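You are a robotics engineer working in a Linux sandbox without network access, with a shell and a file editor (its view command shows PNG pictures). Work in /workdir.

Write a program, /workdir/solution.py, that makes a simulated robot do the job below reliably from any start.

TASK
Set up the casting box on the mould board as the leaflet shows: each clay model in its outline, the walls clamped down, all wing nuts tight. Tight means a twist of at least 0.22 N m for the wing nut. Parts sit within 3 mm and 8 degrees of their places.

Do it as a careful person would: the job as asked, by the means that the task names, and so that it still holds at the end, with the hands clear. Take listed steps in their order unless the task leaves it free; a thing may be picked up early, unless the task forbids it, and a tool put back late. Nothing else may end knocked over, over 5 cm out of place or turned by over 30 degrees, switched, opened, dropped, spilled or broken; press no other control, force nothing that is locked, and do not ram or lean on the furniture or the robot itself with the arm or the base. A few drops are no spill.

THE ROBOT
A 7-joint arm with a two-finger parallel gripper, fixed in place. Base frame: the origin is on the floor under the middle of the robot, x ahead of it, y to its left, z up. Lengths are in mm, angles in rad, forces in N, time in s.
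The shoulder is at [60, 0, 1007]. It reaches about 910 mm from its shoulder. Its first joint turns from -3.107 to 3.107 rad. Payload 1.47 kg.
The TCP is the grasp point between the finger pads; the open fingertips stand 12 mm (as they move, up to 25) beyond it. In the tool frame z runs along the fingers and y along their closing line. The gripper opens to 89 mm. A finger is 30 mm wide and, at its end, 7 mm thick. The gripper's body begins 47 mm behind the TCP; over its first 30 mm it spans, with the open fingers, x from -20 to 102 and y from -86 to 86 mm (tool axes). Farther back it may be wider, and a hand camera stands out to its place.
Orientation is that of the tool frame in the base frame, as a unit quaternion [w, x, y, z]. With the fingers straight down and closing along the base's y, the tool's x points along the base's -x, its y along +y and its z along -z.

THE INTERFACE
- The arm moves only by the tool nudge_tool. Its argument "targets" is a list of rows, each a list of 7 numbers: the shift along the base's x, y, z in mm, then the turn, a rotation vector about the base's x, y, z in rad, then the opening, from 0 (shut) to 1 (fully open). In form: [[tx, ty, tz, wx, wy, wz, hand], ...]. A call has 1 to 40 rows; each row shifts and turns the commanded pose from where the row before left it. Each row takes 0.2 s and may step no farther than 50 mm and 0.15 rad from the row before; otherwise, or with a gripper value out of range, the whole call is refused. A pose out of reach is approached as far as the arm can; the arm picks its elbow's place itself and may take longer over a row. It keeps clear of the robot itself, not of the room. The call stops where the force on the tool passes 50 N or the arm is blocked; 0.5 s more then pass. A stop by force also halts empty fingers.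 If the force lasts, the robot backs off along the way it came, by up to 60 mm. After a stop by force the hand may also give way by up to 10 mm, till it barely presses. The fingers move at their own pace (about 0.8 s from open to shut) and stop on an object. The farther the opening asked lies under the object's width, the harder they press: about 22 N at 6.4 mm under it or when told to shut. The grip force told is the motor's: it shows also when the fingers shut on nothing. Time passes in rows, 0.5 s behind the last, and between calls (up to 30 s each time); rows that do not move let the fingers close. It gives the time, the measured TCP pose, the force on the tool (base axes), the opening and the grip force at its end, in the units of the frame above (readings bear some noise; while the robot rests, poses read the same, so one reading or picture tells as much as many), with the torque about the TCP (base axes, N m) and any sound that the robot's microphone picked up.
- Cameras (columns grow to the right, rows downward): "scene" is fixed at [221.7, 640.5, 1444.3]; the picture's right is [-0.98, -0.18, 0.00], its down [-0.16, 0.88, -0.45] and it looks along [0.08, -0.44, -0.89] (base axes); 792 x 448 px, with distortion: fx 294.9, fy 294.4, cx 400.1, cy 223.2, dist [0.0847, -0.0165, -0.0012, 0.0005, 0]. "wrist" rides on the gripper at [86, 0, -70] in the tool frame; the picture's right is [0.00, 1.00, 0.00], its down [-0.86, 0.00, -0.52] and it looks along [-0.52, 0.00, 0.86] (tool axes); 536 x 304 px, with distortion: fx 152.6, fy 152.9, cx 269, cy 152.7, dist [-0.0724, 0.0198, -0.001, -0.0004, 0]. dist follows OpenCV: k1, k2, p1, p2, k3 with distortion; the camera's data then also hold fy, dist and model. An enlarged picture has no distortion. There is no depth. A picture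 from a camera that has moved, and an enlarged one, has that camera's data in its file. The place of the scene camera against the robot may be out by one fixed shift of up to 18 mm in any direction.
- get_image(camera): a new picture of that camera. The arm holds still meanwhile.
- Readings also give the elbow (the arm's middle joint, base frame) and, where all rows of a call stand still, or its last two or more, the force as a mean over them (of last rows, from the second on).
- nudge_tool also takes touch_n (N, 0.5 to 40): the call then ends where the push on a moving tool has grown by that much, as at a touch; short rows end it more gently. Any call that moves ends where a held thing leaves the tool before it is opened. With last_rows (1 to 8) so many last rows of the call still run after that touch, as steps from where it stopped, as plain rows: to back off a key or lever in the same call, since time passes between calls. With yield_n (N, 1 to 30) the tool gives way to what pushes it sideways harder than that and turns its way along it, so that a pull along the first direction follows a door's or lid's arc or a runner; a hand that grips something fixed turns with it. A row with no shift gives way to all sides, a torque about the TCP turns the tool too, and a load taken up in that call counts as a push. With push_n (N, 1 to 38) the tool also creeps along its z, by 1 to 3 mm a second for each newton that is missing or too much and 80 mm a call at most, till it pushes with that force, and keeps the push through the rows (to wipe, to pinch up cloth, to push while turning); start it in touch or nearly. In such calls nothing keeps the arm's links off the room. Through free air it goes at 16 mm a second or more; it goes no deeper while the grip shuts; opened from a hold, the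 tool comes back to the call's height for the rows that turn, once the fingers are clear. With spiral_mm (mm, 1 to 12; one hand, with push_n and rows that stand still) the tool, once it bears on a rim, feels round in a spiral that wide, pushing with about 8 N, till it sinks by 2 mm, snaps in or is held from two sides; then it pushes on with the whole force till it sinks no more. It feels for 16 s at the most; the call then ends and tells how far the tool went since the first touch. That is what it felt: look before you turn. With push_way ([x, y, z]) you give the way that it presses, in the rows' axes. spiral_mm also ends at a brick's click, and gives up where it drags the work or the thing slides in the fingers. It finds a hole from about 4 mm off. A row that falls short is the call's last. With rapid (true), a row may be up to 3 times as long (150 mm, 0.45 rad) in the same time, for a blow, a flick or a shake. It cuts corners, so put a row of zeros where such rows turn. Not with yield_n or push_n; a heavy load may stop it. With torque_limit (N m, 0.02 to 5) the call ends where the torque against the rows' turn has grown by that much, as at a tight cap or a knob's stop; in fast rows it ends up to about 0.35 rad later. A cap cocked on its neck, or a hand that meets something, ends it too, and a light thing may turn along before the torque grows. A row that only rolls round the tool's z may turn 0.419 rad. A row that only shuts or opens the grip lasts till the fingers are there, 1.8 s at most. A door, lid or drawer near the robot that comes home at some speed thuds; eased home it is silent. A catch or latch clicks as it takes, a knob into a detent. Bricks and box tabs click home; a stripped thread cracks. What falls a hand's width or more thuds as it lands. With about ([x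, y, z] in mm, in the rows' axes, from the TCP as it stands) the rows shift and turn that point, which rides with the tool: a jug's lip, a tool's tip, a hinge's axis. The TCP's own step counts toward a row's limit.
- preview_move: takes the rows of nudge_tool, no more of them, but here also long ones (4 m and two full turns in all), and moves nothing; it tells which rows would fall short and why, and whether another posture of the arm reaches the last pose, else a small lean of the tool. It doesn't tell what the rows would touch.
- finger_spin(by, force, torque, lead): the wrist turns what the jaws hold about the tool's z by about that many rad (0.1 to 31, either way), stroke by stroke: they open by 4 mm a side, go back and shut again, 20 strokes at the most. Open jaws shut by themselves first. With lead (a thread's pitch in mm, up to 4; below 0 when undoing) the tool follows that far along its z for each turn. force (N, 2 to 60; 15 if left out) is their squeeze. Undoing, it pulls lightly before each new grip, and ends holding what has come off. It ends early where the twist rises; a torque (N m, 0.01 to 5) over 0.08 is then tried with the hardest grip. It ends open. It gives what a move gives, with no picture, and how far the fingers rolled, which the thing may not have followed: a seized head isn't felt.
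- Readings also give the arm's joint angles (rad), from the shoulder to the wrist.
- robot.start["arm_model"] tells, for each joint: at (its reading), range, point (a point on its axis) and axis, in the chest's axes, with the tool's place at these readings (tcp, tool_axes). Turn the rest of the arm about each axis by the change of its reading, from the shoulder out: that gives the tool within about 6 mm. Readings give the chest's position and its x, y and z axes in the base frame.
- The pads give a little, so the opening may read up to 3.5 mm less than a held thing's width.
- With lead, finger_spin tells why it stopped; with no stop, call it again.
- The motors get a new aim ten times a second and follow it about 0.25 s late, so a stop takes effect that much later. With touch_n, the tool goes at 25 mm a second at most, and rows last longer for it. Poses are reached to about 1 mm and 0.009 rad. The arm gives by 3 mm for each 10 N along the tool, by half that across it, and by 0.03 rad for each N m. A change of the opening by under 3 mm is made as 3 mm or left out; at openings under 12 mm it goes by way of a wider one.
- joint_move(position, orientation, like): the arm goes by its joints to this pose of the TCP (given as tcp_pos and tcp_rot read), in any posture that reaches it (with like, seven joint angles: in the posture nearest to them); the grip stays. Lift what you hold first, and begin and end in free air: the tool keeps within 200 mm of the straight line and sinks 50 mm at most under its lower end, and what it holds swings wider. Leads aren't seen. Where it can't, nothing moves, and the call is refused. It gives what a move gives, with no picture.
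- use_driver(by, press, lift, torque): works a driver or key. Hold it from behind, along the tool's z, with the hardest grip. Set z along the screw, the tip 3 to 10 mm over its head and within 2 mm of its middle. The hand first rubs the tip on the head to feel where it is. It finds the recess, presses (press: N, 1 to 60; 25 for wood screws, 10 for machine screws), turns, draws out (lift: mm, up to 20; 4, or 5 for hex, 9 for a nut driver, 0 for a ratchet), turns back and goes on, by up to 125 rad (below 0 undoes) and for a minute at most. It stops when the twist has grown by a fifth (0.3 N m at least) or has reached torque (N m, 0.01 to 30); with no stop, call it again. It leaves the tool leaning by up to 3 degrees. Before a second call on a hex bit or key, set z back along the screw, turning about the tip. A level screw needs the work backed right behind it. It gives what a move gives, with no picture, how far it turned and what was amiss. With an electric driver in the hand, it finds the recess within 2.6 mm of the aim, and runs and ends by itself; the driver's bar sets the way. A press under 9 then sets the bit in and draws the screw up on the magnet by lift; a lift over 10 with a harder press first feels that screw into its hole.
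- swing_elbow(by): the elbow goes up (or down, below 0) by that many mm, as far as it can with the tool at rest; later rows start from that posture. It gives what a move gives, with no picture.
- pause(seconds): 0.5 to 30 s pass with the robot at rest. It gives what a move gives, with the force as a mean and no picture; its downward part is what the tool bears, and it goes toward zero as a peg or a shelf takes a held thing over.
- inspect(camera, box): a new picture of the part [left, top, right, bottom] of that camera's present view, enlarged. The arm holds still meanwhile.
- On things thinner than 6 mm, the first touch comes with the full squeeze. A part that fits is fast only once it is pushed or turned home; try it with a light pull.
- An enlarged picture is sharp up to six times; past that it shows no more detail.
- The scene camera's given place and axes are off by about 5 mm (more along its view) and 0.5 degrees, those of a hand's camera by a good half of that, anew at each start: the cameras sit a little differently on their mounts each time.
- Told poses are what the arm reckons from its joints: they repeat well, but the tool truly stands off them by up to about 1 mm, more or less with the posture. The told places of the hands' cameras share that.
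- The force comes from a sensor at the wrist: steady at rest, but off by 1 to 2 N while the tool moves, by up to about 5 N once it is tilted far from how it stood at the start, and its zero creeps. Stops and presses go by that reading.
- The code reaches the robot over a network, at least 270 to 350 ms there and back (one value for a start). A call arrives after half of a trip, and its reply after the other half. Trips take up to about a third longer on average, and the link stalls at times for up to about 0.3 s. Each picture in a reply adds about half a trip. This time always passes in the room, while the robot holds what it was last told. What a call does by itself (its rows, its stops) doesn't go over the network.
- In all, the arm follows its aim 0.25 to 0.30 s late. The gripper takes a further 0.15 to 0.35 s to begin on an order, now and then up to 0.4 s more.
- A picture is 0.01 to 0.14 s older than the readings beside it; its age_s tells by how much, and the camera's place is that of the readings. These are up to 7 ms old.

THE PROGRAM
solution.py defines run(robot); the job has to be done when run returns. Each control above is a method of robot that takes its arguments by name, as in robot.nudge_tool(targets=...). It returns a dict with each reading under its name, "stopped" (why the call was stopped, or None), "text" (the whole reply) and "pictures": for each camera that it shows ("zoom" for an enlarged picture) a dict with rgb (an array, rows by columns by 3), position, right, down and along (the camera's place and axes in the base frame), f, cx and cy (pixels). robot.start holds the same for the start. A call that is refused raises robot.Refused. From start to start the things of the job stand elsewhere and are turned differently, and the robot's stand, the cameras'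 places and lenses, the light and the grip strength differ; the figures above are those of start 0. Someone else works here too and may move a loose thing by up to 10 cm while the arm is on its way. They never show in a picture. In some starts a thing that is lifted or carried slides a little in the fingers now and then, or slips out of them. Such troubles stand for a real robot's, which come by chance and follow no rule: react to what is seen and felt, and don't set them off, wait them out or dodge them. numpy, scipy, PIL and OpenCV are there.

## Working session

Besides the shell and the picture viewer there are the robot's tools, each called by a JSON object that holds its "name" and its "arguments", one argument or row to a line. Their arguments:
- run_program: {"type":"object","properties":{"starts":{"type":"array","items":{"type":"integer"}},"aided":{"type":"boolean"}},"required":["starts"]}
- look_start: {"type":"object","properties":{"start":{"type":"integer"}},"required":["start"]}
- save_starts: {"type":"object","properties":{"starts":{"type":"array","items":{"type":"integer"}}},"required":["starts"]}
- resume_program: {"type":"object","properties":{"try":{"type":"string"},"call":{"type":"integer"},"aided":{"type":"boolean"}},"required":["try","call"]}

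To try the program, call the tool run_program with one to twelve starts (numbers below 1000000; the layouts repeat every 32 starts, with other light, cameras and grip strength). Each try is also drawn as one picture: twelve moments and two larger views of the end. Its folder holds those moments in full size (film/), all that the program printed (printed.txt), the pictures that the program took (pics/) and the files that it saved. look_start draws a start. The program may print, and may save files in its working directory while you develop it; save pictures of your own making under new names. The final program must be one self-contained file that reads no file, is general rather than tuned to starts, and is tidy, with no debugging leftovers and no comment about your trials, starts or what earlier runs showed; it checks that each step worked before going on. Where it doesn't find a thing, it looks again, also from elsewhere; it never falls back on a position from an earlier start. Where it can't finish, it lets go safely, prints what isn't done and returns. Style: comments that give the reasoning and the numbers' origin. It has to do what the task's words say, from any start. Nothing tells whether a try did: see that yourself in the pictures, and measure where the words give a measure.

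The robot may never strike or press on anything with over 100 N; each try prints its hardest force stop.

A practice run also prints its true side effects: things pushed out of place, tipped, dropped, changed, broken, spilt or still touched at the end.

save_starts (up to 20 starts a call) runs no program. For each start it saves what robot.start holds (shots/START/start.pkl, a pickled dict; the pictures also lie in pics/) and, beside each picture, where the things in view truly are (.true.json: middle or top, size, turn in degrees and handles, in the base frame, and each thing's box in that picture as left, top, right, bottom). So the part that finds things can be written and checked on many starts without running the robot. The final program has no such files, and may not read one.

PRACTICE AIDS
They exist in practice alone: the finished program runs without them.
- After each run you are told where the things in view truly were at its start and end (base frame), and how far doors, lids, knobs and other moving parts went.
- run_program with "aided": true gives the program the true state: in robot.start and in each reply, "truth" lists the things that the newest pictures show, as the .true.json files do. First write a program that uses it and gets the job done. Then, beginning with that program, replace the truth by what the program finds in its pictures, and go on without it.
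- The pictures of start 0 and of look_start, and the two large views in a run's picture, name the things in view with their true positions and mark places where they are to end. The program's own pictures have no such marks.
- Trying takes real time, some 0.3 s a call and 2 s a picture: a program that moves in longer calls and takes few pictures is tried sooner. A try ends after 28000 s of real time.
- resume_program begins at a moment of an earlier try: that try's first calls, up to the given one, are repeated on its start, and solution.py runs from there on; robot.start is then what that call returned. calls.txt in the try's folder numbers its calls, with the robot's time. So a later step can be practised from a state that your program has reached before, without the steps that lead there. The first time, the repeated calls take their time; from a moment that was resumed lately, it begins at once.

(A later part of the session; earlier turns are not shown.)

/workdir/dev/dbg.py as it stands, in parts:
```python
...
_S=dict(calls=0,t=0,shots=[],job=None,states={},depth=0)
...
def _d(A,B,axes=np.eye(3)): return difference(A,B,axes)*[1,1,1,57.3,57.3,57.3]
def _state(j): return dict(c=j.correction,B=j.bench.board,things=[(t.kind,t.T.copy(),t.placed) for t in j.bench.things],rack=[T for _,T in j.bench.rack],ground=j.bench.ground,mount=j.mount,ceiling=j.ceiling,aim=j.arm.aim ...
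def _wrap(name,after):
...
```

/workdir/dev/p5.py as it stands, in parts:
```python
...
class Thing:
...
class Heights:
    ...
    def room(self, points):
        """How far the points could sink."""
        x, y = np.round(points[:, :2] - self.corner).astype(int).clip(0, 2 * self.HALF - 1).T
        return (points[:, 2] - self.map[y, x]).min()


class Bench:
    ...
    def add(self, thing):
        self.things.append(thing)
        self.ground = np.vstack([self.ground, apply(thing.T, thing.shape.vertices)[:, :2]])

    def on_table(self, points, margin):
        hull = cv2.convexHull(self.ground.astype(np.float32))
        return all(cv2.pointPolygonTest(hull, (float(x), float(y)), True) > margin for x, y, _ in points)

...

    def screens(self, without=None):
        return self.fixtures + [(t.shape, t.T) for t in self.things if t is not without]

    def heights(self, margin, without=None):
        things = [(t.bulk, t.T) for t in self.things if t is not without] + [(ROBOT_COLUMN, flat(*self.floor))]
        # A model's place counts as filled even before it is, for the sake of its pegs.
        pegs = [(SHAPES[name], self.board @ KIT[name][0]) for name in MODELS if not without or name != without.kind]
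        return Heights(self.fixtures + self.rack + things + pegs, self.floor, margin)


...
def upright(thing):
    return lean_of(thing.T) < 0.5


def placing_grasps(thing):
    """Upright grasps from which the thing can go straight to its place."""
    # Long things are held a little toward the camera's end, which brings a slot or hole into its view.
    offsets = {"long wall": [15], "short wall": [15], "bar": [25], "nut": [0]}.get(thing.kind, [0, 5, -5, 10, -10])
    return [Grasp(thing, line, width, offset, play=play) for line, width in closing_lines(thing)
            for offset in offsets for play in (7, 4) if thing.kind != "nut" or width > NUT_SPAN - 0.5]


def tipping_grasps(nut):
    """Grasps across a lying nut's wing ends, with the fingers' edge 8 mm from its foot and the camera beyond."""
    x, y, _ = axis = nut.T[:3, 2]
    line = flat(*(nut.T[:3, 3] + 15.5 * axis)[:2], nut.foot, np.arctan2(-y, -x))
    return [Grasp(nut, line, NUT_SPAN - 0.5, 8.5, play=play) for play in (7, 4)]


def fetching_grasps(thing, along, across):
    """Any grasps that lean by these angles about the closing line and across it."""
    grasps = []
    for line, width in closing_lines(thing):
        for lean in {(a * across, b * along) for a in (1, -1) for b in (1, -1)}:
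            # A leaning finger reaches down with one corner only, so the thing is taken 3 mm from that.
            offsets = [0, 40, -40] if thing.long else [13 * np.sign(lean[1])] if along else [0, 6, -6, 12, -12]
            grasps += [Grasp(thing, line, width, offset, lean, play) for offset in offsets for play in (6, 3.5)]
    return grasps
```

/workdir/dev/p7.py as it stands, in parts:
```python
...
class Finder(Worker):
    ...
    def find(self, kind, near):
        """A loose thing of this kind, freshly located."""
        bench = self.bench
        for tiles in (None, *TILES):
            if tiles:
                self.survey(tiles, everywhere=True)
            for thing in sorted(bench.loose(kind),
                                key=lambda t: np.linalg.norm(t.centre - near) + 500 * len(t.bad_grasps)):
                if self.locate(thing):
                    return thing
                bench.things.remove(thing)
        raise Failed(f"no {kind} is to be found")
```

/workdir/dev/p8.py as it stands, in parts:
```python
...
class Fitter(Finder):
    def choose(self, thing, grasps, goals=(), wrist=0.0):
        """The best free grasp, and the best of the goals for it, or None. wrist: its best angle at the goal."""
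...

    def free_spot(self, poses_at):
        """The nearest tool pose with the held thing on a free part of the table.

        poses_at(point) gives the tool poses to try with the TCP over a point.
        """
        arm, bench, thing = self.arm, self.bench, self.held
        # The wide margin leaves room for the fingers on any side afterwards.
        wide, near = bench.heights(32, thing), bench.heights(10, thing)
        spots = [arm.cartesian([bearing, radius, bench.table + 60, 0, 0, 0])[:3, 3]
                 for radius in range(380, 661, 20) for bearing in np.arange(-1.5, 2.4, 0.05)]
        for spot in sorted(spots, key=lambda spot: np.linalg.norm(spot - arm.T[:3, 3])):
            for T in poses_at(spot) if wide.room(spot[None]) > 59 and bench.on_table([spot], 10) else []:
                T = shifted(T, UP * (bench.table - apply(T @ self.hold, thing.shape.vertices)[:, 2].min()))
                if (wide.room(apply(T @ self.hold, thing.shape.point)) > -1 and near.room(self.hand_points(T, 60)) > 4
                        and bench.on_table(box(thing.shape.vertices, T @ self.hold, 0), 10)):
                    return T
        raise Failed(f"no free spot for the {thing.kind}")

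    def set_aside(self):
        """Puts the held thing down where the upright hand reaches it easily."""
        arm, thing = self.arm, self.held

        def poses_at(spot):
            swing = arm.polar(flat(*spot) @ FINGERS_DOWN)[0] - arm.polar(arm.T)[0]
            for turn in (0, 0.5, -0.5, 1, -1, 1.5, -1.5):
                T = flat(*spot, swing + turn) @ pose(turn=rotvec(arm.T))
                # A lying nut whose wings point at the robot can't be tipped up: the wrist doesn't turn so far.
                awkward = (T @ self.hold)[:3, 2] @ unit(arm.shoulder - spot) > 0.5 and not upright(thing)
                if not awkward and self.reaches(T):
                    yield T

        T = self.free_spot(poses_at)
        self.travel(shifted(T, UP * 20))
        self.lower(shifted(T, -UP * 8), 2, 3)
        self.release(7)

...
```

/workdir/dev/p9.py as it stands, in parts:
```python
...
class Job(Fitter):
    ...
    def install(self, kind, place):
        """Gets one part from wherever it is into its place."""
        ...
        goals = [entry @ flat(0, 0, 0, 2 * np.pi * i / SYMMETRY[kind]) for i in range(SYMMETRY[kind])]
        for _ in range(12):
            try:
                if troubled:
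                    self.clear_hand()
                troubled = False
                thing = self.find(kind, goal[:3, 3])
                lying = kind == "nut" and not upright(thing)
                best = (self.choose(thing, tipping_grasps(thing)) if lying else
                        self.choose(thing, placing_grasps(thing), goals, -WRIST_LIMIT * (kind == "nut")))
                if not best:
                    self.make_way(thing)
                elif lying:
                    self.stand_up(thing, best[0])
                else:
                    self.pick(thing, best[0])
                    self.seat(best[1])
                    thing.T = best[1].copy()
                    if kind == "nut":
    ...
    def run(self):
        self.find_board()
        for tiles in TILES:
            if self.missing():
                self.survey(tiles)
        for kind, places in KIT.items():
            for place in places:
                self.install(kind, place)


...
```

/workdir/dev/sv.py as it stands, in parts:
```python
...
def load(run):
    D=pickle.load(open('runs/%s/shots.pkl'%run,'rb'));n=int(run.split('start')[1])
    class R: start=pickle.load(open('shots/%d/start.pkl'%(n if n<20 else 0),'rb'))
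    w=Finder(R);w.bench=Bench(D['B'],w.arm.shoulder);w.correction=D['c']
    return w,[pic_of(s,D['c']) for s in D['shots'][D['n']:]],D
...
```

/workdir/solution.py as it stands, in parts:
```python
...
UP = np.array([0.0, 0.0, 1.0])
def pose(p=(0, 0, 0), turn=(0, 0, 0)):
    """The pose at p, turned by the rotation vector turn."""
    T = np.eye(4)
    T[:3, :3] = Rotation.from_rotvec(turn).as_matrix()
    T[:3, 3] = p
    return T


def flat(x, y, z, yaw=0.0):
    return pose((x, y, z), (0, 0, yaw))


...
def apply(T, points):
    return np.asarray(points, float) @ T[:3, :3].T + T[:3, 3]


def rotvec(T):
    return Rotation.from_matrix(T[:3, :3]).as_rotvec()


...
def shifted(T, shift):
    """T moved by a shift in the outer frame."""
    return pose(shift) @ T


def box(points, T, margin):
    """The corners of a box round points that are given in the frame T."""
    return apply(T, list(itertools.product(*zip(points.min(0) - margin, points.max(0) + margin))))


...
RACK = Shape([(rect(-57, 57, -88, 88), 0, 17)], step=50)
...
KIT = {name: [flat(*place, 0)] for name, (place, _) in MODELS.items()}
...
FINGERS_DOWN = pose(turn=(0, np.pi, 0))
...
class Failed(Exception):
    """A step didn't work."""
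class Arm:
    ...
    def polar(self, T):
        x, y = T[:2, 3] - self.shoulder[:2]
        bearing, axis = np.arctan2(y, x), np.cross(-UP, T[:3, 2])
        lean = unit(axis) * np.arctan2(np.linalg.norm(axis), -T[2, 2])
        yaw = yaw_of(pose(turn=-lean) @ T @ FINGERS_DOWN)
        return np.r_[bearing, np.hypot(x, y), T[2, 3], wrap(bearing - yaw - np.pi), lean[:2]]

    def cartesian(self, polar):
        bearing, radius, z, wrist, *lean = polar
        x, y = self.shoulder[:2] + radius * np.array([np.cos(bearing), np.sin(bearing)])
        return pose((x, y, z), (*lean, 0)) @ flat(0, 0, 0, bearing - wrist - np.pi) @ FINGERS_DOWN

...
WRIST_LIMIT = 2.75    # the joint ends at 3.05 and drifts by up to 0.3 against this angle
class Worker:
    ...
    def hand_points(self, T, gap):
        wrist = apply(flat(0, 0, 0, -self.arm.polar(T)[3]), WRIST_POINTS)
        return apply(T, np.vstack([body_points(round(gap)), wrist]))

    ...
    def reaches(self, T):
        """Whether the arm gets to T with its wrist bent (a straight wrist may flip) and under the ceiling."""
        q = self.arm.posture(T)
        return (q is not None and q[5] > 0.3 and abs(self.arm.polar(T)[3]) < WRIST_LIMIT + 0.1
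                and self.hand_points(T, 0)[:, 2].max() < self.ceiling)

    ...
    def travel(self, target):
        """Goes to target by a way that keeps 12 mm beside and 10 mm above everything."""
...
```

```bash
cd /workdir && head -c 22000 runs/017_start0/printed.txt
```

```text
  19   46 cal [2.2 0.1 2.7] [0.06, 0.2, -0.2] [451.8 311.8 758. ] -44.93
  33   73 survey missing []
  35   93 locate owl True [583.8  12.9 746.2] moved 0.4 merit [1.3, 0.92] r 524
  40  107 pick owl w 34.0 gap 33.6 play 7.0 polar [2.27, 0.0, -0.0] J3 -0.25
  42  114  hold [0.5 0.1 0.3 0.1 0.1 0.9] sup 0.98
  44  119   lower 4.4 True err [0.23, -0.28, 0.03]
  44  119  seated [0.3 0.  0.4 0.2 0.1 0. ] F [-0.1  0.1  0.2]
  47  122  sits True [ 0.1 -0.4  0.  -0.   0.   0. ] sup 0.95
  47  122 == installed owl
  49  128 locate bear True [ 745.2 -109.   746.1] moved 0.9 merit [1.29, 0.63] r 694
  54  140 pick bear w 46.1 gap 45.6 play 7.0 polar [-0.03, 0.0, 0.0] J3 0.04
  56  145  hold [-0.8 -0.1  0.7  0.6  0.   0.2] sup 0.93
  58  150   lower 3.8 True err [0.25, -0.17, 0.1]
  58  150  seated [ 0.3  0.2 -0.3  0.2 -0.   0.1] F [-0.2 -0.4 -0.3]
  61  154  sits True [ 0.6 -0.  -0.1  0.  -0.   0.2] sup 0.99
  61  154 == installed bear
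  63  158 locate pig True [722.5 -29.1 746.3] moved 0.6 merit [1.26, 0.56] r 663
  68  170 pick pig w 47.3 gap 46.0 play 7.0 polar [0.46, 0.0, 0.0] J3 -0.04
  70  175  hold [-0.4  0.9  0.5 -0.2 -0.2 -0.6] sup 0.92
  72  180   lower 4.0 True err [0.77, -0.11, 0.06]
  72  180  seated [ 0.7  0.3 -0.  -0.2 -0.1  0.1] F [-0.1 -0.6 -0.3]
  75  184  sits True [-0.3 -0.3  0.  -0.   0.  -0. ] sup 0.87
  75  184 == installed pig
  77  188 locate paw True [540.3 106.8 746.5] moved 0.7 merit [1.27, 0.65] r 492
  82  202 pick paw w 42.2 gap 41.6 play 7.0 polar [0.67, 0.0, 0.0] J3 0.14
  84  208  hold [ 0.1 -0.   0.   0.  -0.3  0. ] sup 0.96
  86  213   lower 4.4 True err [0.35, 0.01, 0.0]
  86  213  seated [ 0.2  0.3  0.4  0.1 -0.2  0. ] F [ 0.1  0.  -0.3]
  89  217  sits True [ 0.6 -0.2  0.1 -0.  -0.  -0.1] sup 0.90
  89  217 == installed paw
  91  223 locate heart True [720.1 152.8 746.2] moved 0.7 merit [1.33, 0.82] r 678
  96  234 pick heart w 36.6 gap 36.5 play 7.0 polar [-0.48, -0.0, 0.0] J3 0.28
  98  240  hold [ 0.2 -0.   1.  -0.5  0.1  0.1] sup 0.98
 100  245   lower 3.9 True err [-0.02, -0.13, -0.09]
 100  245  seated [ 0.1 -0.1 -0.1 -0.2  0.1 -0.1] F [ 0.1 -0.2 -0.3]
 103  249  sits True [-0.   0.1 -0.  -0.   0.  -0.6] sup 0.94
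 103  249 == installed heart
 105  254 locate leaf True [811.6 156.9 745.9] moved 1.0 merit [1.23, 0.82] r 768
 110  271 pick leaf w 45.6 gap 45.6 play 6.0 polar [0.02, 0.06, -0.34] J3 0.13
 112  277   lower 7.7 True err [0.62, 0.52, 0.33]
 114  280  aside [706.7 131.4 828.8]
 116  283 locate leaf True [702.6 130.9 746. ] moved 0.6 merit [1.24, 0.84] r 656
 121  296 pick leaf w 26.6 gap 26.0 play 7.0 polar [-1.29, -0.0, 0.0] J3 0.37
 123  299  hold [ 1.4 -0.1  0.  -0.   0.   5.7] sup 0.93
 125  305   lower 3.7 True err [0.25, 0.02, -0.26]
 125  305  seated [ 0.   0.3 -0.3  0.2  0.1 -0.4] F [-0.3 -0.5 -0.1]
 128  308  sits True [ 0.4  0.5  0.   0.  -0.   0.4] sup 0.91
 128  308 == installed leaf
 131  314 locate long wall True [216.4 506.5 772. ] moved 0.5 merit [1.24, 0.81] r 530
 136  328 pick long wall w 8.8 gap 8.7 play 7.0 polar [-1.46, -0.0, -0.0] J3 0.17
 138  337  hold [-0.6 -0.  -0.7 -0.   0.2 -0.1] sup 0.76
 140  342   lower 4.3 True err [0.47, 0.29, 0.03]
 140  342  seated [ 0.3  0.4  0.3 -0.  -0.2  0. ] F [-0.2 -0.3 -0.4]
 143  346  sits True [-0.7  0.8 -0.  -0.1 -0.  -0. ] sup 0.65
 143  346 == installed long wall
 145  351 locate long wall True [233.5 549.5 772.1] moved 0.8 merit [1.24, 0.82] r 576
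 150  365 pick long wall w 8.6 gap 8.7 play 7.0 polar [-1.47, -0.0, -0.0] J3 0.19
 152  373  hold [ 0.5 -0.1 -0.7  0.   0.1 -0.3] sup 0.75
 154  378   lower 8.4 True err [-0.09, -0.17, 0.02]
 155  380   lower 4.7 True err [-0.09, 0.13, 0.02]
 155  380  seated [-0.3  0.3  0.8  0.1  0.3  0. ] F [-0.3 -0.2 -0.3]
 158  384  sits True [-0.6  0.6  0.1  0.1 -0.  -0.1] sup 0.64
 158  384 == installed long wall
 160  389 locate short wall True [182.7 421.3 772.1] moved 0.4 merit [1.27, 0.86] r 439
 165  403 pick short wall w 8.7 gap 8.7 play 7.0 polar [-1.44, -0.0, -0.0] J3 -0.16
 167  408  hold [-0.1  0.2 -0.5 -0.   0.2 -0.4] sup 0.70
 169  417   lower 4.5 True err [0.67, -0.26, 0.15]
 169  417  seated [ 0.2 -0.6  0.5 -0.  -0.1  0.2] F [-0.3 -0.2  0.3]
 172  421  sits True [ 1.3  1.   0.1 -0.1 -0.1 -0. ] sup 0.87
 172  421 == installed short wall
 174  426 locate short wall True [199.5 464.1 772.1] moved 0.6 merit [1.22, 0.8] r 485
 179  440 pick short wall w 8.6 gap 8.7 play 7.0 polar [-1.46, -0.0, -0.0] J3 -0.12
 181  445  hold [ 0.1 -0.2 -1.4 -0.  -0.3 -0.1] sup 0.90
 183  454   lower 5.5 True err [-0.09, 0.25, 0.04]
 184  456   lower 5.4 True err [0.21, 0.45, -0.11]
 184  456  seated [ 0.3  0.6  1.5  0.2  0.2 -0.2] F [-0.4 -0.8  0. ]
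 187  459  sits True [-0.1  0.5 -0.   0.1  0.1  0.1] sup 0.96
 187  459 == installed short wall
 190  465 locate bar True [327.1 670.9 745.8] moved 0.4 merit [1.09, 0.65] r 722
 195  480 pick bar w 24.0 gap 23.9 play 7.0 polar [1.88, 0.0, 0.0] J3 -0.19
 197  484  hold [ 1.5 -0.3 -0.1 -0.   0.   0.1] sup 0.93
 199  492   lower 4.3 True err [0.12, 0.61, 0.08]
 199  492  seated [-0.4 -0.3  0.2 -0.1  0.1  0.1] F [-0.1 -0.7 -2.7]
 202  496  sits True [ 0.4  0.2 -0.1  0.1 -0.1  0.3] sup 0.98
 202  496 == installed bar
 204  501 locate bar True [392.9 695.4 746.1] moved 0.5 merit [1.35, 0.82] r 771
 209  516 pick bar w 24.0 gap 24.3 play 6.0 polar [-1.33, 0.33, 0.18] J3 0.52
 211  523   lower 8.3 True err [-0.02, 0.81, -0.01]
 213  527  aside [359.6 588.5 834.1]
 216  533 locate bar True [352.4 593.1 746. ] moved 1.4 merit [1.18, 0.74] r 661
 221  546 pick bar w 24.0 gap 23.9 play 7.0 polar [1.29, 0.0, 0.0] J3 -0.26
 223  549  hold [ 0.6  0.1 -0.6  0.  -0.1 -0.1] sup 0.88
 225  557   lower 4.3 True err [0.39, -0.01, -0.21]
 225  557  seated [-0.3 -0.   0.3 -0.3 -0.  -0.3] F [-0.1 -0.4 -2.8]
 228  561  sits True [-0.3  0.3  0.1 -0.1  0.  -0.1] sup 0.98
 228  561 == installed bar
 231  567 locate washer True [599.8 163.4 744.1] moved 0.4 merit [1.17, 0.54] r 564
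 236  580 pick washer w 22.0 gap 21.7 play 7.0 polar [-0.7, -0.0, 0.0] J3 0.11
 238  584  hold [-0.3 -0.   0.4 -0.1  0.5  0.5] sup 0.95
 240  591   lower 4.4 True err [-0.07, -0.01, 0.14]
 240  591  seated [-0.3 -0.1  0.4  0.   0.1  0.2] F [-0.2 -0.7 -0.6]
 243  594  sits True [ 0.1  0.4 -0.   0.  -0.  -0.2] sup 0.98
 243  594 == installed washer
 245  599 locate washer True [662.4  26.9 744. ] moved 0.4 merit [1.17, 0.53] r 603
 250  612 pick washer w 21.9 gap 22.0 play 7.0 polar [0.01, -0.0, 0.0] J3 -0.07
 252  616  hold [-0.5  0.   0.3 -0.   0.7 -0.6] sup 0.99
 254  623   lower 4.1 True err [0.07, 0.42, 0.05]
 254  623  seated [ 0.2  0.   0.1 -0.2  0.2  0.1] F [-0.1 -0.3 -0.9]
 257  626  sits True [ 0.4  0.3 -0.   0.  -0.  -0.1] sup 1.00
 257  626 == installed washer
 259  631 locate washer True [630.6 -83.4 744. ] moved 0.4 merit [1.13, 0.5] r 577
 264  643 pick washer w 22.0 gap 22.0 play 7.0 polar [0.22, 0.0, 0.0] J3 -0.15
 266  648  hold [-0.   0.3  0.3  0.1  0.5  0.2] sup 0.98
 268  655   lower 3.9 True err [0.55, 0.27, 0.09]
 268  655  seated [ 0.3 -0.7 -0.1 -0.1 -0.1  0.1] F [ 0.  -0.6 -0.7]
 271  659  sits True [ 0.3  0.4 -0.   0.  -0.  -0.2] sup 0.95
 271  659 == installed washer
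 273  665 locate washer True [815.9   2.9 744. ] moved 1.6 merit [1.15, 0.47] r 756
 278  686 pick washer w 21.9 gap 22.0 play 6.0 polar [-0.03, 0.01, -0.2] J3 -0.02
 280  692   lower 8.9 True err [-0.04, -0.15, -0.14]
 282  695  aside [720.2  -0.2 830. ]
 284  698 locate washer True [711.6  -0.2 744. ] moved 1.0 merit [1.22, 0.57] r 652
 289  710 pick washer w 22.0 gap 22.0 play 7.0 polar [0.35, 0.0, 0.0] J3 -0.09
 291  715  hold [-0.5 -0.2  0.2 -0.1  0.5  0. ] sup 0.98
 293  721   lower 5.7 True err [0.19, 0.32, -0.1]
 294  723   lower 5.7 True err [0.29, 0.32, -0.1]
 294  723  seated [ 0.1 -0.5  1.7 -0.1  0.  -0.1] F [ 0.1 -0.3 -1. ]
 297  727  sits True [ 0.3  0.5  0.  -0.  -0.   0. ] sup 0.96
 297  727 == installed washer
 299  731 locate nut True [647.8 283.8 748.2] moved 0.4 merit [1.24, 0.93] r 653
 304  746 pick nut w 41.5 gap 40.9 play 7.0 polar [1.44, 0.0, 0.0] J3 -0.09
 308  759   lower 5.8 True err [0.41, 0.02, -0.11]
 312  769  stood [613.8 112.  750.5] [ 0.1  0.4  0.1  1.8 -0.1  0.9  0. ]
 314  771 locate nut True [617.8 215.2 748. ] moved 0.9 merit [1.18, 0.87] r 598
 319  784 pick nut w 41.4 gap 40.9 play 6.0 polar [-0.01, -0.0, 0.0] J3 0.17
 321  791   lower 8.0 True err [0.27, 0.45, -0.05]
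 323  794  aside [642.5 212.4 824.2]
 325  799 locate nut True [640.8 218.5 748.1] moved 0.6 merit [1.08, 0.99] r 621
 330  812 pick nut w 41.4 gap 40.9 play 6.0 polar [1.5, 0.0, 0.0] J3 -0.13
 332  818   lower 8.0 True err [0.01, -0.07, 0.02]
 334  821  aside [642.7 212.  825.4]
 336  826 locate nut True [643.2 213.6 748. ] moved 1.4 merit [1.07, 0.88] r 621
 341  839 pick nut w 41.4 gap 40.9 play 6.0 polar [1.48, 0.0, 0.0] J3 -0.13
 343  844   lower 8.7 True err [0.23, 0.17, 0.05]
 345  848  aside [642.3 211.9 825.3]
 347  852 locate nut True [643.4 212.8 748. ] moved 1.0 merit [1.08, 0.95] r 621
 352  866 pick nut w 41.4 gap 40.5 play 6.0 polar [1.48, 0.0, 0.0] J3 -0.13
 354  872   lower 8.2 True err [0.22, 0.01, 0.05]
 356  875  aside [642.4 212.2 824.8]
 358  879 locate nut True [643.6 212.5 748. ] moved 1.2 merit [1.09, 0.97] r 621
 363  893 pick nut w 41.4 gap 40.9 play 6.0 polar [1.47, 0.0, 0.0] J3 -0.14
 365  898   lower 8.4 True err [0.15, -0.14, -0.05]
 367  902  aside [642.9 212.3 824.6]
 369  906 locate nut True [643.  212.7 748. ] moved 0.8 merit [1.08, 0.97] r 621
 374  920 pick nut w 41.4 gap 40.9 play 6.0 polar [1.47, 0.0, 0.0] J3 -0.14
 376  926   lower 7.9 True err [-0.01, -0.04, -0.04]
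 378  929  aside [642.4 212.  824.2]
 380  933 locate nut True [642.8 213.2 748. ] moved 0.9 merit [1.08, 0.87] r 621
 385  946 pick nut w 41.4 gap 40.9 play 6.0 polar [1.47, 0.0, 0.0] J3 -0.14
 387  952   lower 8.6 True err [0.19, 0.24, 0.01]
 389  955  aside [642.5 212.5 825.7]
 391  960 locate nut True [643.3 213.5 748. ] moved 1.2 merit [1.09, 1.01] r 621
 396  973 pick nut w 41.4 gap 40.9 play 6.0 polar [1.45, 0.0, 0.0] J3 -0.13
 398  978   lower 8.6 True err [0.24, 0.11, 0.07]
 400  982  aside [643.  212.3 824.7]
 402  986 locate nut True [643.6 212.7 748. ] moved 1.0 merit [1.07, 0.94] r 621
 407 1000 pick nut w 41.4 gap 40.9 play 6.0 polar [1.45, 0.0, 0.0] J3 -0.14
 409 1006   lower 8.5 True err [-0.03, 0.17, -0.04]
 411 1009  aside [642.1 212.5 825. ]
 413 1014 locate nut True [642.8 213.  748. ] moved 0.6 merit [1.07, 0.92] r 621
 418 1028 pick nut w 41.4 gap 40.9 play 6.0 polar [1.46, 0.0, 0.0] J3 -0.14
 420 1033   lower 7.8 True err [0.12, -0.14, -0.03]
 422 1036  aside [642.4 212.  824.5]
 424 1041 locate nut True [642.8 213.4 748. ] moved 1.2 merit [1.08, 1.03] r 621
 429 1055 pick nut w 41.4 gap 40.9 play 6.0 polar [1.45, 0.0, 0.0] J3 -0.14
 431 1060   lower 7.6 True err [0.82, 0.09, 0.05]
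 433 1064  aside [642.4 212.9 824.6]
Not done: a nut couldn't be put in its place.
 433 1064 end, cpu 69
```

View /workdir/runs/017_start0/film.png

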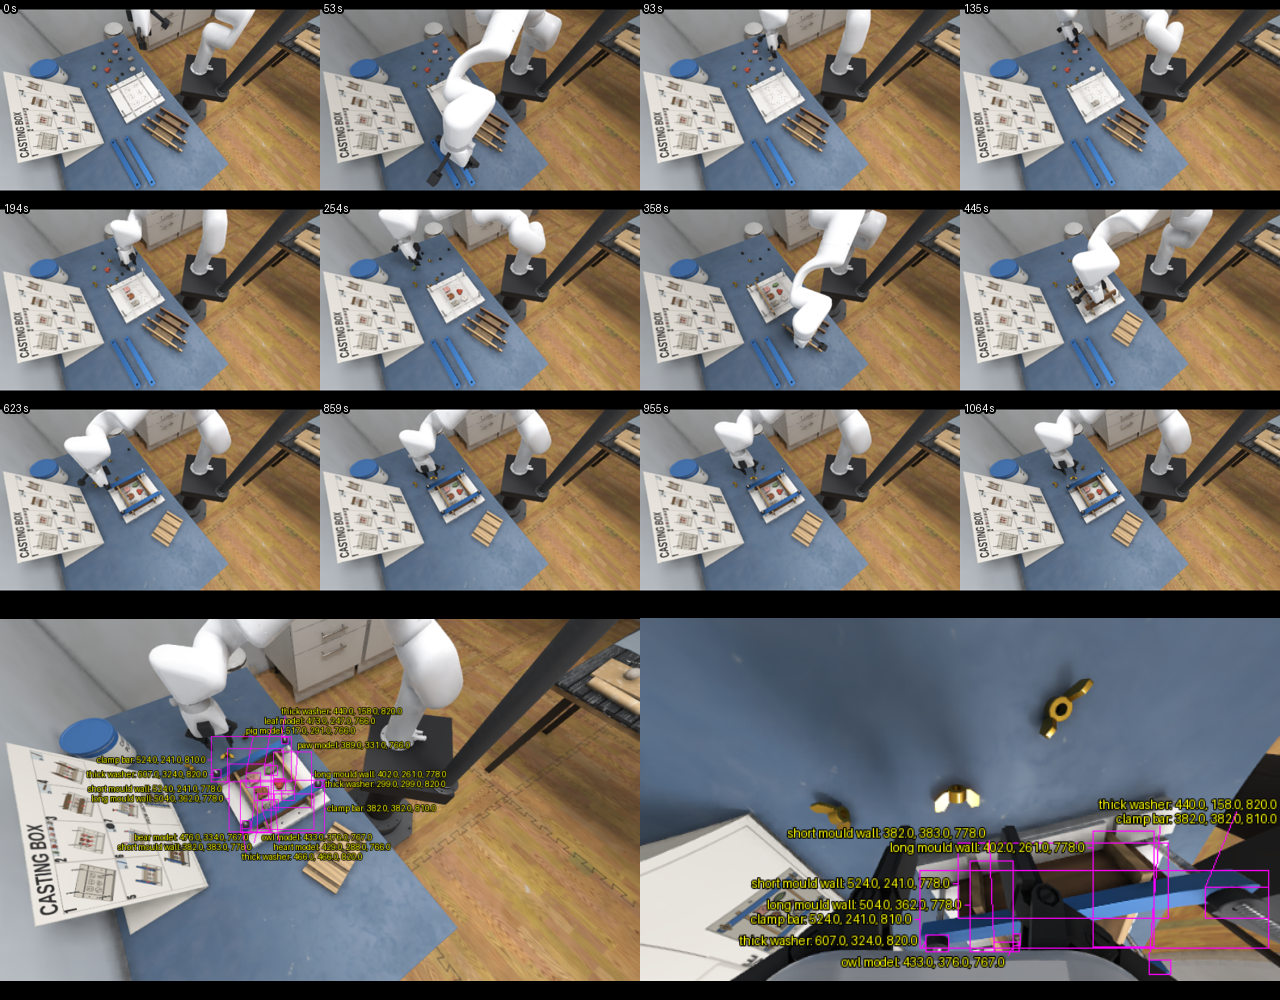

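```bash
cd /workdir && python3 - <<'EOF'
import re
p=open('dev/p7.py').read()
p=p.replace("""                                key=lambda t: np.linalg.norm(t.centre - near) + 500 * len(t.bad_grasps)):""",
"""                                key=lambda t: (len(t.bad_grasps), not upright(t), np.linalg.norm(t.centre - near))):""")
open('dev/p7.py','w').write(p)
p=open('dev/p8.py').read()
old=p[p.index("    def free_spot(self, poses_at):"):p.index("        self.travel(shifted(T, UP * 20))")]
new='''    def free_spot(self, poses_at, again=False):
        """The nearest tool pose with the held thing on a free part of the table.

        poses_at(point) gives the tool poses to try with the TCP over a point.
        again: the hand must be able to take the thing from there, as its next step needs it.
        """
        arm, bench, thing = self.arm, self.bench, self.held
        # The wide margin leaves room for the fingers on any side afterwards.
        wide, near = bench.heights(32, thing), bench.heights(10, thing)

        def free(T):
            return near.room(self.hand_points(T, 60)) > 4

        spots = [arm.cartesian([bearing, radius, bench.table + 60, 0, 0, 0])[:3, 3]
                 for radius in range(380, 661, 20) for bearing in np.arange(-1.5, 2.4, 0.05)]
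        for spot in sorted(spots, key=lambda spot: np.linalg.norm(spot - arm.T[:3, 3])):
            for T in poses_at(spot) if wide.room(spot[None]) > 59 and bench.on_table([spot], 10) else []:
                T = shifted(T, UP * (bench.table - apply(T @ self.hold, thing.shape.vertices)[:, 2].min()))
                left = Thing(thing.kind, T @ self.hold)
                if (wide.room(apply(left.T, thing.shape.point)) > -1 and free(T)
                        and bench.on_table(box(thing.shape.vertices, left.T, 0), 10)):
                    if not again or any(abs(arm.polar(grasp.T)[3]) < 2.2 and free(grasp.T) and self.reaches(grasp.T)
                                        for grasp in next_grasps(left)):
                        return T
        raise Failed(f"no free spot for the {thing.kind}")

    def set_aside(self):
        """Puts the held thing down where the upright hand reaches it easily."""
        arm = self.arm

        def poses_at(spot):
            swing = arm.polar(flat(*spot) @ FINGERS_DOWN)[0] - arm.polar(arm.T)[0]
            turns = (0, 0.5, -0.5, 1, -1, 1.5, -1.5)
            return filter(self.reaches, (flat(*spot, swing + turn) @ pose(turn=rotvec(arm.T)) for turn in turns))

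        T = self.free_spot(poses_at, again=True)
'''
p=p.replace(old,new)
open('dev/p8.py','w').write(p)
p=open('dev/p5.py').read()
p=p.replace('''def fetching_grasps(thing, along, across):''','''def next_grasps(thing):
    return tipping_grasps(thing) if thing.kind == "nut" and not upright(thing) else placing_grasps(thing)


def fetching_grasps(thing, along, across):''')
open('dev/p5.py','w').write(p)
p=open('dev/p9.py').read()
p=p.replace('''                best = (self.choose(thing, tipping_grasps(thing)) if lying else
                        self.choose(thing, placing_grasps(thing), goals, -WRIST_LIMIT * (kind == "nut")))
''','''                best = self.choose(thing, next_grasps(thing), () if lying else goals, -WRIST_LIMIT * (kind == "nut"))
''')
p=p.replace('''        for kind, places in KIT.items():
            for place in places:
                self.install(kind, place)
''','''        self.assemble()

    def assemble(self):
        for kind, places in KIT.items():
            for place in places:
                if not self.bench.part_at(kind, place):
                    self.install(kind, place)
''')
open('dev/p9.py','w').write(p)
p=open('dev/p5.py').read()
p=p.replace('''    def screens(self, without=None):''','''    def part_at(self, kind, place):
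        """The part of this kind that has been put at a place on the board, or None."""
        goal = (self.board @ place)[:2, 3]
        return next((t for t in self.things if t.placed and t.kind == kind and np.linalg.norm(t.T[:2, 3] - goal) < 10),
                    None)

    def screens(self, without=None):''')
open('dev/p5.py','w').write(p)
EOF
cat > dev/mkres.py <<'EOF'
"""python3 dev/mkres.py RUN KEY [extra.py] : builds solution.py that resumes from a saved state"""
import sys,pickle,base64,re,subprocess,glob
run,key=sys.argv[1],sys.argv[2]
tr=pickle.load(open(f'runs/{run}/trace.pkl','rb'))
print(list(tr['states']))
st=tr['states'][key if key=='survey' else int(key)]
if 'pictures' not in st:
    n=int(re.search(r'start(\d+)',run).group(1))
    s=pickle.load(open(f'shots/{n}/start.pkl','rb'))
    st['pictures']={k:{a:b for a,b in v.items() if a!='rgb'} for k,v in s['pictures'].items()}
blob=base64.b64encode(pickle.dumps(st)).decode()
src=f'''
import base64
_ST=pickle.loads(base64.b64decode("{blob}"))
def _restore(robot):
    j=Job.__new__(Job);j.arm=Arm(robot);s=_ST
    j.pictures={{k:dict(v,rgb=np.zeros((304,536,3) if k=='wrist' else (448,792,3),np.uint8)) for k,v in s['pictures'].items()}}
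    j.mount,j.correction,j.ceiling=s['mount'],s['c'],s['ceiling'];j.held=j.hold=j.width=None
    j.bench=Bench(s['B'],j.arm.shoulder)
    for k,T,pl in s['things']:
        t=Thing(k,T);t.placed=pl;j.bench.add(t)
    j.bench.rack=[(RACK,T) for T in s['rack']];j.bench.ground=s['ground'];j.arm.aim=s['aim'];j.arm.hand=s['hand']
    _S['calls']={key if key!='survey' else 0}
    return j
def _main(j): j.assemble()
def _run(robot):
    try: _main(_restore(robot))
    except Failed as e: print('Not done:',e)
'''
if len(sys.argv)>3: src+=open(sys.argv[3]).read()
parts=''.join(open(f).read() for f in sorted(glob.glob('dev/p[0-9].py')))
open('solution.py','w').write(parts+open('dev/dbg.py').read()+src)
subprocess.run('python3 -c "import solution"',shell=True)
EOF
sed -i "s/aim=j.arm.aim,hand=j.arm.hand)/aim=j.arm.aim,hand=j.arm.hand,pictures={k:{a:b for a,b in v.items() if a!='rgb'} for k,v in j.pictures.items()})/" dev/dbg.py
python3 dev/mkres.py 017_start0 297; sed -n 292,300p runs/017_start0/calls.txt | cut -c1-200
```

```text
['survey', 47, 61, 75, 89, 103, 128, 143, 158, 172, 187, 202, 228, 243, 257, 271, 297]
292 717.1 s nudge_tool
293 721.4 s nudge_tool
294 723.0 s nudge_tool
295 724.7 s nudge_tool
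296 726.6 s nudge_tool
297 727.0 s inspect
298 731.1 s nudge_tool
299 731.5 s inspect
300 734.1 s nudge_tool
```

{"name": "resume_program", "arguments": {
  "try": "017_start0",
  "call": 296
}}

```text
start 0: the program ran to its end; ended at 1493 s after 331 calls; force stops 0; side effects: none; picture: runs/018_start0/film.png
truly, at the start (base frame, mm): owl model middle [584.0, 12.0, 749.0], turned 142.0 degrees; bear model middle [745.0, -110.0, 749.0], turned -47.0 degrees; pig model middle [723.0, -30.0, 748.0], turned -159.0 degrees; paw model middle [540.0, 106.0, 748.0], turned 149.0 degrees; heart model middle [720.0, 152.0, 748.0], turned 90.0 degrees; leaf model middle [812.0, 155.0, 748.0], turned 11.0 degrees; long mould wall middle [217.0, 506.0, 772.0], turned -22.0 degrees; short mould wall middle [183.0, 421.0, 772.0], turned -22.0 degrees; clamp bar middle [394.0, 695.0, 746.0], turned -40.0 degrees; long mould wall middle [234.0, 549.0, 772.0], turned -22.0 degrees; short mould wall middle [200.0, 464.0, 772.0], turned -22.0 degrees; clamp bar middle [328.0, 671.0, 746.0], turned -42.0 degrees; thick washer middle [601.0, 162.0, 744.0], turned -74.0 degrees; thick washer middle [631.0, -85.0, 744.0], turned 66.0 degrees; thick washer middle [663.0, 25.0, 744.0], turned -113.0 degrees; thick washer middle [816.0, 2.0, 744.0], turned -112.0 degrees
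truly, at the end (base frame, mm): owl model middle [433.0, 376.0, 767.0], turned -45.0 degrees; bear model middle [476.0, 334.0, 767.0], turned -45.0 degrees; pig model middle [517.0, 291.0, 766.0], turned -45.0 degrees; paw model middle [389.0, 331.0, 766.0], turned -45.0 degrees; heart model middle [429.0, 288.0, 766.0], turned -46.0 degrees; leaf model middle [473.0, 247.0, 766.0], turned -45.0 degrees; long mould wall middle [504.0, 362.0, 778.0], turned 135.0 degrees; short mould wall middle [524.0, 241.0, 778.0], turned -135.0 degrees; clamp bar middle [382.0, 382.0, 810.0], turned 45.0 degrees; long mould wall middle [402.0, 261.0, 778.0], turned 135.0 degrees; short mould wall middle [382.0, 383.0, 778.0], turned -135.0 degrees; clamp bar middle [524.0, 241.0, 810.0], turned 45.0 degrees; thick washer middle [466.0, 466.0, 820.0], turned -111.0 degrees; thick washer middle [299.0, 299.0, 820.0], turned 147.0 degrees; thick washer middle [607.0, 324.0, 820.0], turned -75.0 degrees; thick washer middle [440.0, 158.0, 820.0], turned 12.0 degrees
0. ]
 401  971 locate nut True [613.1 112.5 750.5] moved 0.8 merit [1.02, 0.64] r 564
 406  983 pick nut w 41.8 gap 41.2 play 7.0 polar [0.12, -0.0, 0.0] J3 -0.00
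 408  990  hold [ 0.3  0.3 -0.3  0.4  0.2 -0.8] sup 0.98
 410  994   lower 14.5 True err [0.13, 0.25, 0.15]
 411  997   lower 4.5 True err [-0.27, 0.55, 0.15]
 411  997  seated [-0.4 -0.2  0.5 -0.1 -0.1  0.2] F [ 0.4 -0.4 -1.2]
 413 1007   turn 4.8 False z 6.75 tcp 101.2 gap 41.2 F [-0.4 -2.8  1.6] M 0.02
 460 1103   turn 26.1 False z 1.20 tcp 96.1 gap 41.2 F [ 3.5 -1.2 -2.1] M 0.02
 462 1106 == installed nut
 464 1109 locate nut True [743.2 288.6 747.9] moved 0.1 merit [1.12, 0.9] r 742
 469 1122 pick nut w 41.4 gap 40.9 play 6.0 polar [-0.38, 0.14, -0.14] J3 0.17
 471 1129   lower 8.1 True err [0.19, 0.4, 0.05]
 473 1132  aside [668.1 257.1 828. ]
 475 1136 locate nut True [669.9 249.5 748.1] moved 0.5 merit [1.13, 0.95] r 659
 480 1150 pick nut w 41.5 gap 40.9 play 7.0 polar [-1.39, -0.0, -0.0] J3 0.35
 484 1164   lower 6.3 True err [0.42, 0.54, 0.09]
 488 1173  stood [613.9 112.6 750.5] [ 0.1  0.4  0.1  1.8 -0.1  0.9  0. ]
 492 1180 locate nut True [612.4 111.8 750.5] moved 1.7 merit [1.03, 0.64] r 564
 497 1192 pick nut w 41.8 gap 41.2 play 7.0 polar [0.1, -0.0, 0.0] J3 0.11
 499 1199  hold [-0.7  0.4  0.1 -0.  -0.7 -1.1] sup 0.95
 501 1204   lower 4.2 True err [0.02, -0.24, 0.17]
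 501 1204  seated [ 0.2 -0.   0.2  0.2  0.2  0.2] F [ 0.  -0.3 -2. ]
 503 1214   turn 4.8 False z 6.75 tcp 101.2 gap 41.2 F [-1.5 -3.7  1.9] M 0.03
 545 1302   turn 25.1 False z 1.20 tcp 95.5 gap 41.2 F [-0.1 -3.2 -0.6] M -0.01
 547 1305 == installed nut
 550 1311 locate nut True [730.   64.1 748.1] moved 1.0 merit [1.26, 0.87] r 673
 555 1326 pick nut w 41.5 gap 40.9 play 7.0 polar [1.87, 0.0, -0.0] J3 -0.32
 559 1340   lower 5.5 True err [0.52, 0.29, -0.02]
 563 1350  stood [724.2  33.5 750.5] [ 0.1  0.8 -0.   1.2  0.   1.2 -0. ]
 567 1356 locate nut True [723.1  33.  750.6] moved 1.2 merit [1.03, 0.68] r 664
 572 1368 pick nut w 41.8 gap 41.2 play 7.0 polar [0.13, 0.0, 0.0] J3 -0.04
 574 1376  hold [-0.  -0.1  0.   0.2  0.1 -1. ] sup 0.94
 576 1380   lower 13.8 True err [0.16, -0.43, 0.27]
 577 1382   lower 4.4 True err [-0.24, -0.33, 0.16]
 577 1382  seated [ 0.6  0.1  0.4  0.  -0.4  0.3] F [-0.6 -0.1 -1.7]
 579 1392   turn 4.8 False z 6.75 tcp 101.6 gap 41.2 F [-1.2 -0.7  1.1] M 0.02
 626 1490   turn 26.6 False z 1.20 tcp 95.8 gap 41.2 F [-1.1 -0.7  0.5] M 0.01
 628 1493 == installed nut
 628 1493 end, cpu 16
```

```bash
cd /workdir && head -30 runs/018_start0/printed.txt; ls runs/018_start0 runs/018_start0/film; tail -5 runs/018_start0/calls.txt; head -3 runs/018_start0/calls.txt
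```

```text
 299  730 locate nut True [647.9 283.7 748.2] moved 0.5 merit [1.25, 0.95] r 653
 304  745 pick nut w 41.5 gap 40.9 play 7.0 polar [1.44, 0.0, 0.0] J3 -0.08
 308  758   lower 5.6 True err [0.58, 0.27, -0.0]
 312  768  stood [614.2 112.3 750.5] [ 0.1  0.4  0.1  1.8 -0.   0.9  0. ]
 316  775 locate nut True [612.7 111.4 750.5] moved 1.7 merit [1.01, 0.65] r 564
 321  787 pick nut w 41.8 gap 41.2 play 7.0 polar [0.09, -0.0, 0.0] J3 0.09
 323  794  hold [ 0.  -0.1 -0.2  0.1  0.  -1.1] sup 0.94
 325  799   lower 4.7 True err [-0.08, -0.24, 0.01]
 325  799  seated [ 0.3 -0.2  0.7 -0.  -0.3  0. ] F [ 0.5 -0.2 -1.1]
 327  809   turn 4.8 False z 6.75 tcp 101.1 gap 41.2 F [-0.4 -0.5  1.6] M 0.03
 369  894   turn 23.6 False z 1.20 tcp 95.6 gap 41.2 F [ 0.6 -0.8 -1.7] M -0.04
 371  897 == installed nut
 373  901 locate nut True [617.7 215.  748. ] moved 0.7 merit [1.18, 0.92] r 598
 378  912 pick nut w 41.4 gap 40.9 play 6.0 polar [-0.01, -0.0, 0.0] J3 0.04
 380  919   lower 8.4 True err [-0.03, 0.16, -0.11]
 382  922  aside [622.8 205.4 824.8]
 384  926 locate nut True [622.2 200.5 748.2] moved 0.7 merit [1.23, 0.79] r 597
 389  940 pick nut w 41.5 gap 40.9 play 7.0 polar [2.11, 0.0, -0.0] J3 -0.27
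 393  954   lower 5.8 True err [0.4, 0.54, 0.0]
 397  964  stood [613.8 112.7 750.5] [ 0.2  0.4  0.   1.8 -0.   0.9  0. ]
 401  971 locate nut True [613.1 112.5 750.5] moved 0.8 merit [1.02, 0.64] r 564
 406  983 pick nut w 41.8 gap 41.2 play 7.0 polar [0.12, -0.0, 0.0] J3 -0.00
 408  990  hold [ 0.3  0.3 -0.3  0.4  0.2 -0.8] sup 0.98
 410  994   lower 14.5 True err [0.13, 0.25, 0.15]
 411  997   lower 4.5 True err [-0.27, 0.55, 0.15]
 411  997  seated [-0.4 -0.2  0.5 -0.1 -0.1  0.2] F [ 0.4 -0.4 -1.2]
 413 1007   turn 4.8 False z 6.75 tcp 101.2 gap 41.2 F [-0.4 -2.8  1.6] M 0.02
 460 1103   turn 26.1 False z 1.20 tcp 96.1 gap 41.2 F [ 3.5 -1.2 -2.1] M 0.02
 462 1106 == installed nut
 464 1109 locate nut True [743.2 288.6 747.9] moved 0.1 merit [1.12, 0.9] r 742
runs/018_start0:
calls.txt
film
film.png
pics
printed.txt
solution.py
trace.pkl

runs/018_start0/film:
00_0s.png
01_53s.png
02_107s.png
03_175s.png
04_254s.png
05_358s.png
06_501s.png
07_692s.png
08_901s.png
09_1118s.png
10_1309s.png
11_1493s.png
623 1485.8 s nudge_tool
624 1488.1 s nudge_tool
625 1489.7 s nudge_tool
626 1491.4 s nudge_tool
627 1493.3 s nudge_tool
1 1.1 s nudge_tool
2 2.6 s nudge_tool
3 6.4 s joint_move
```

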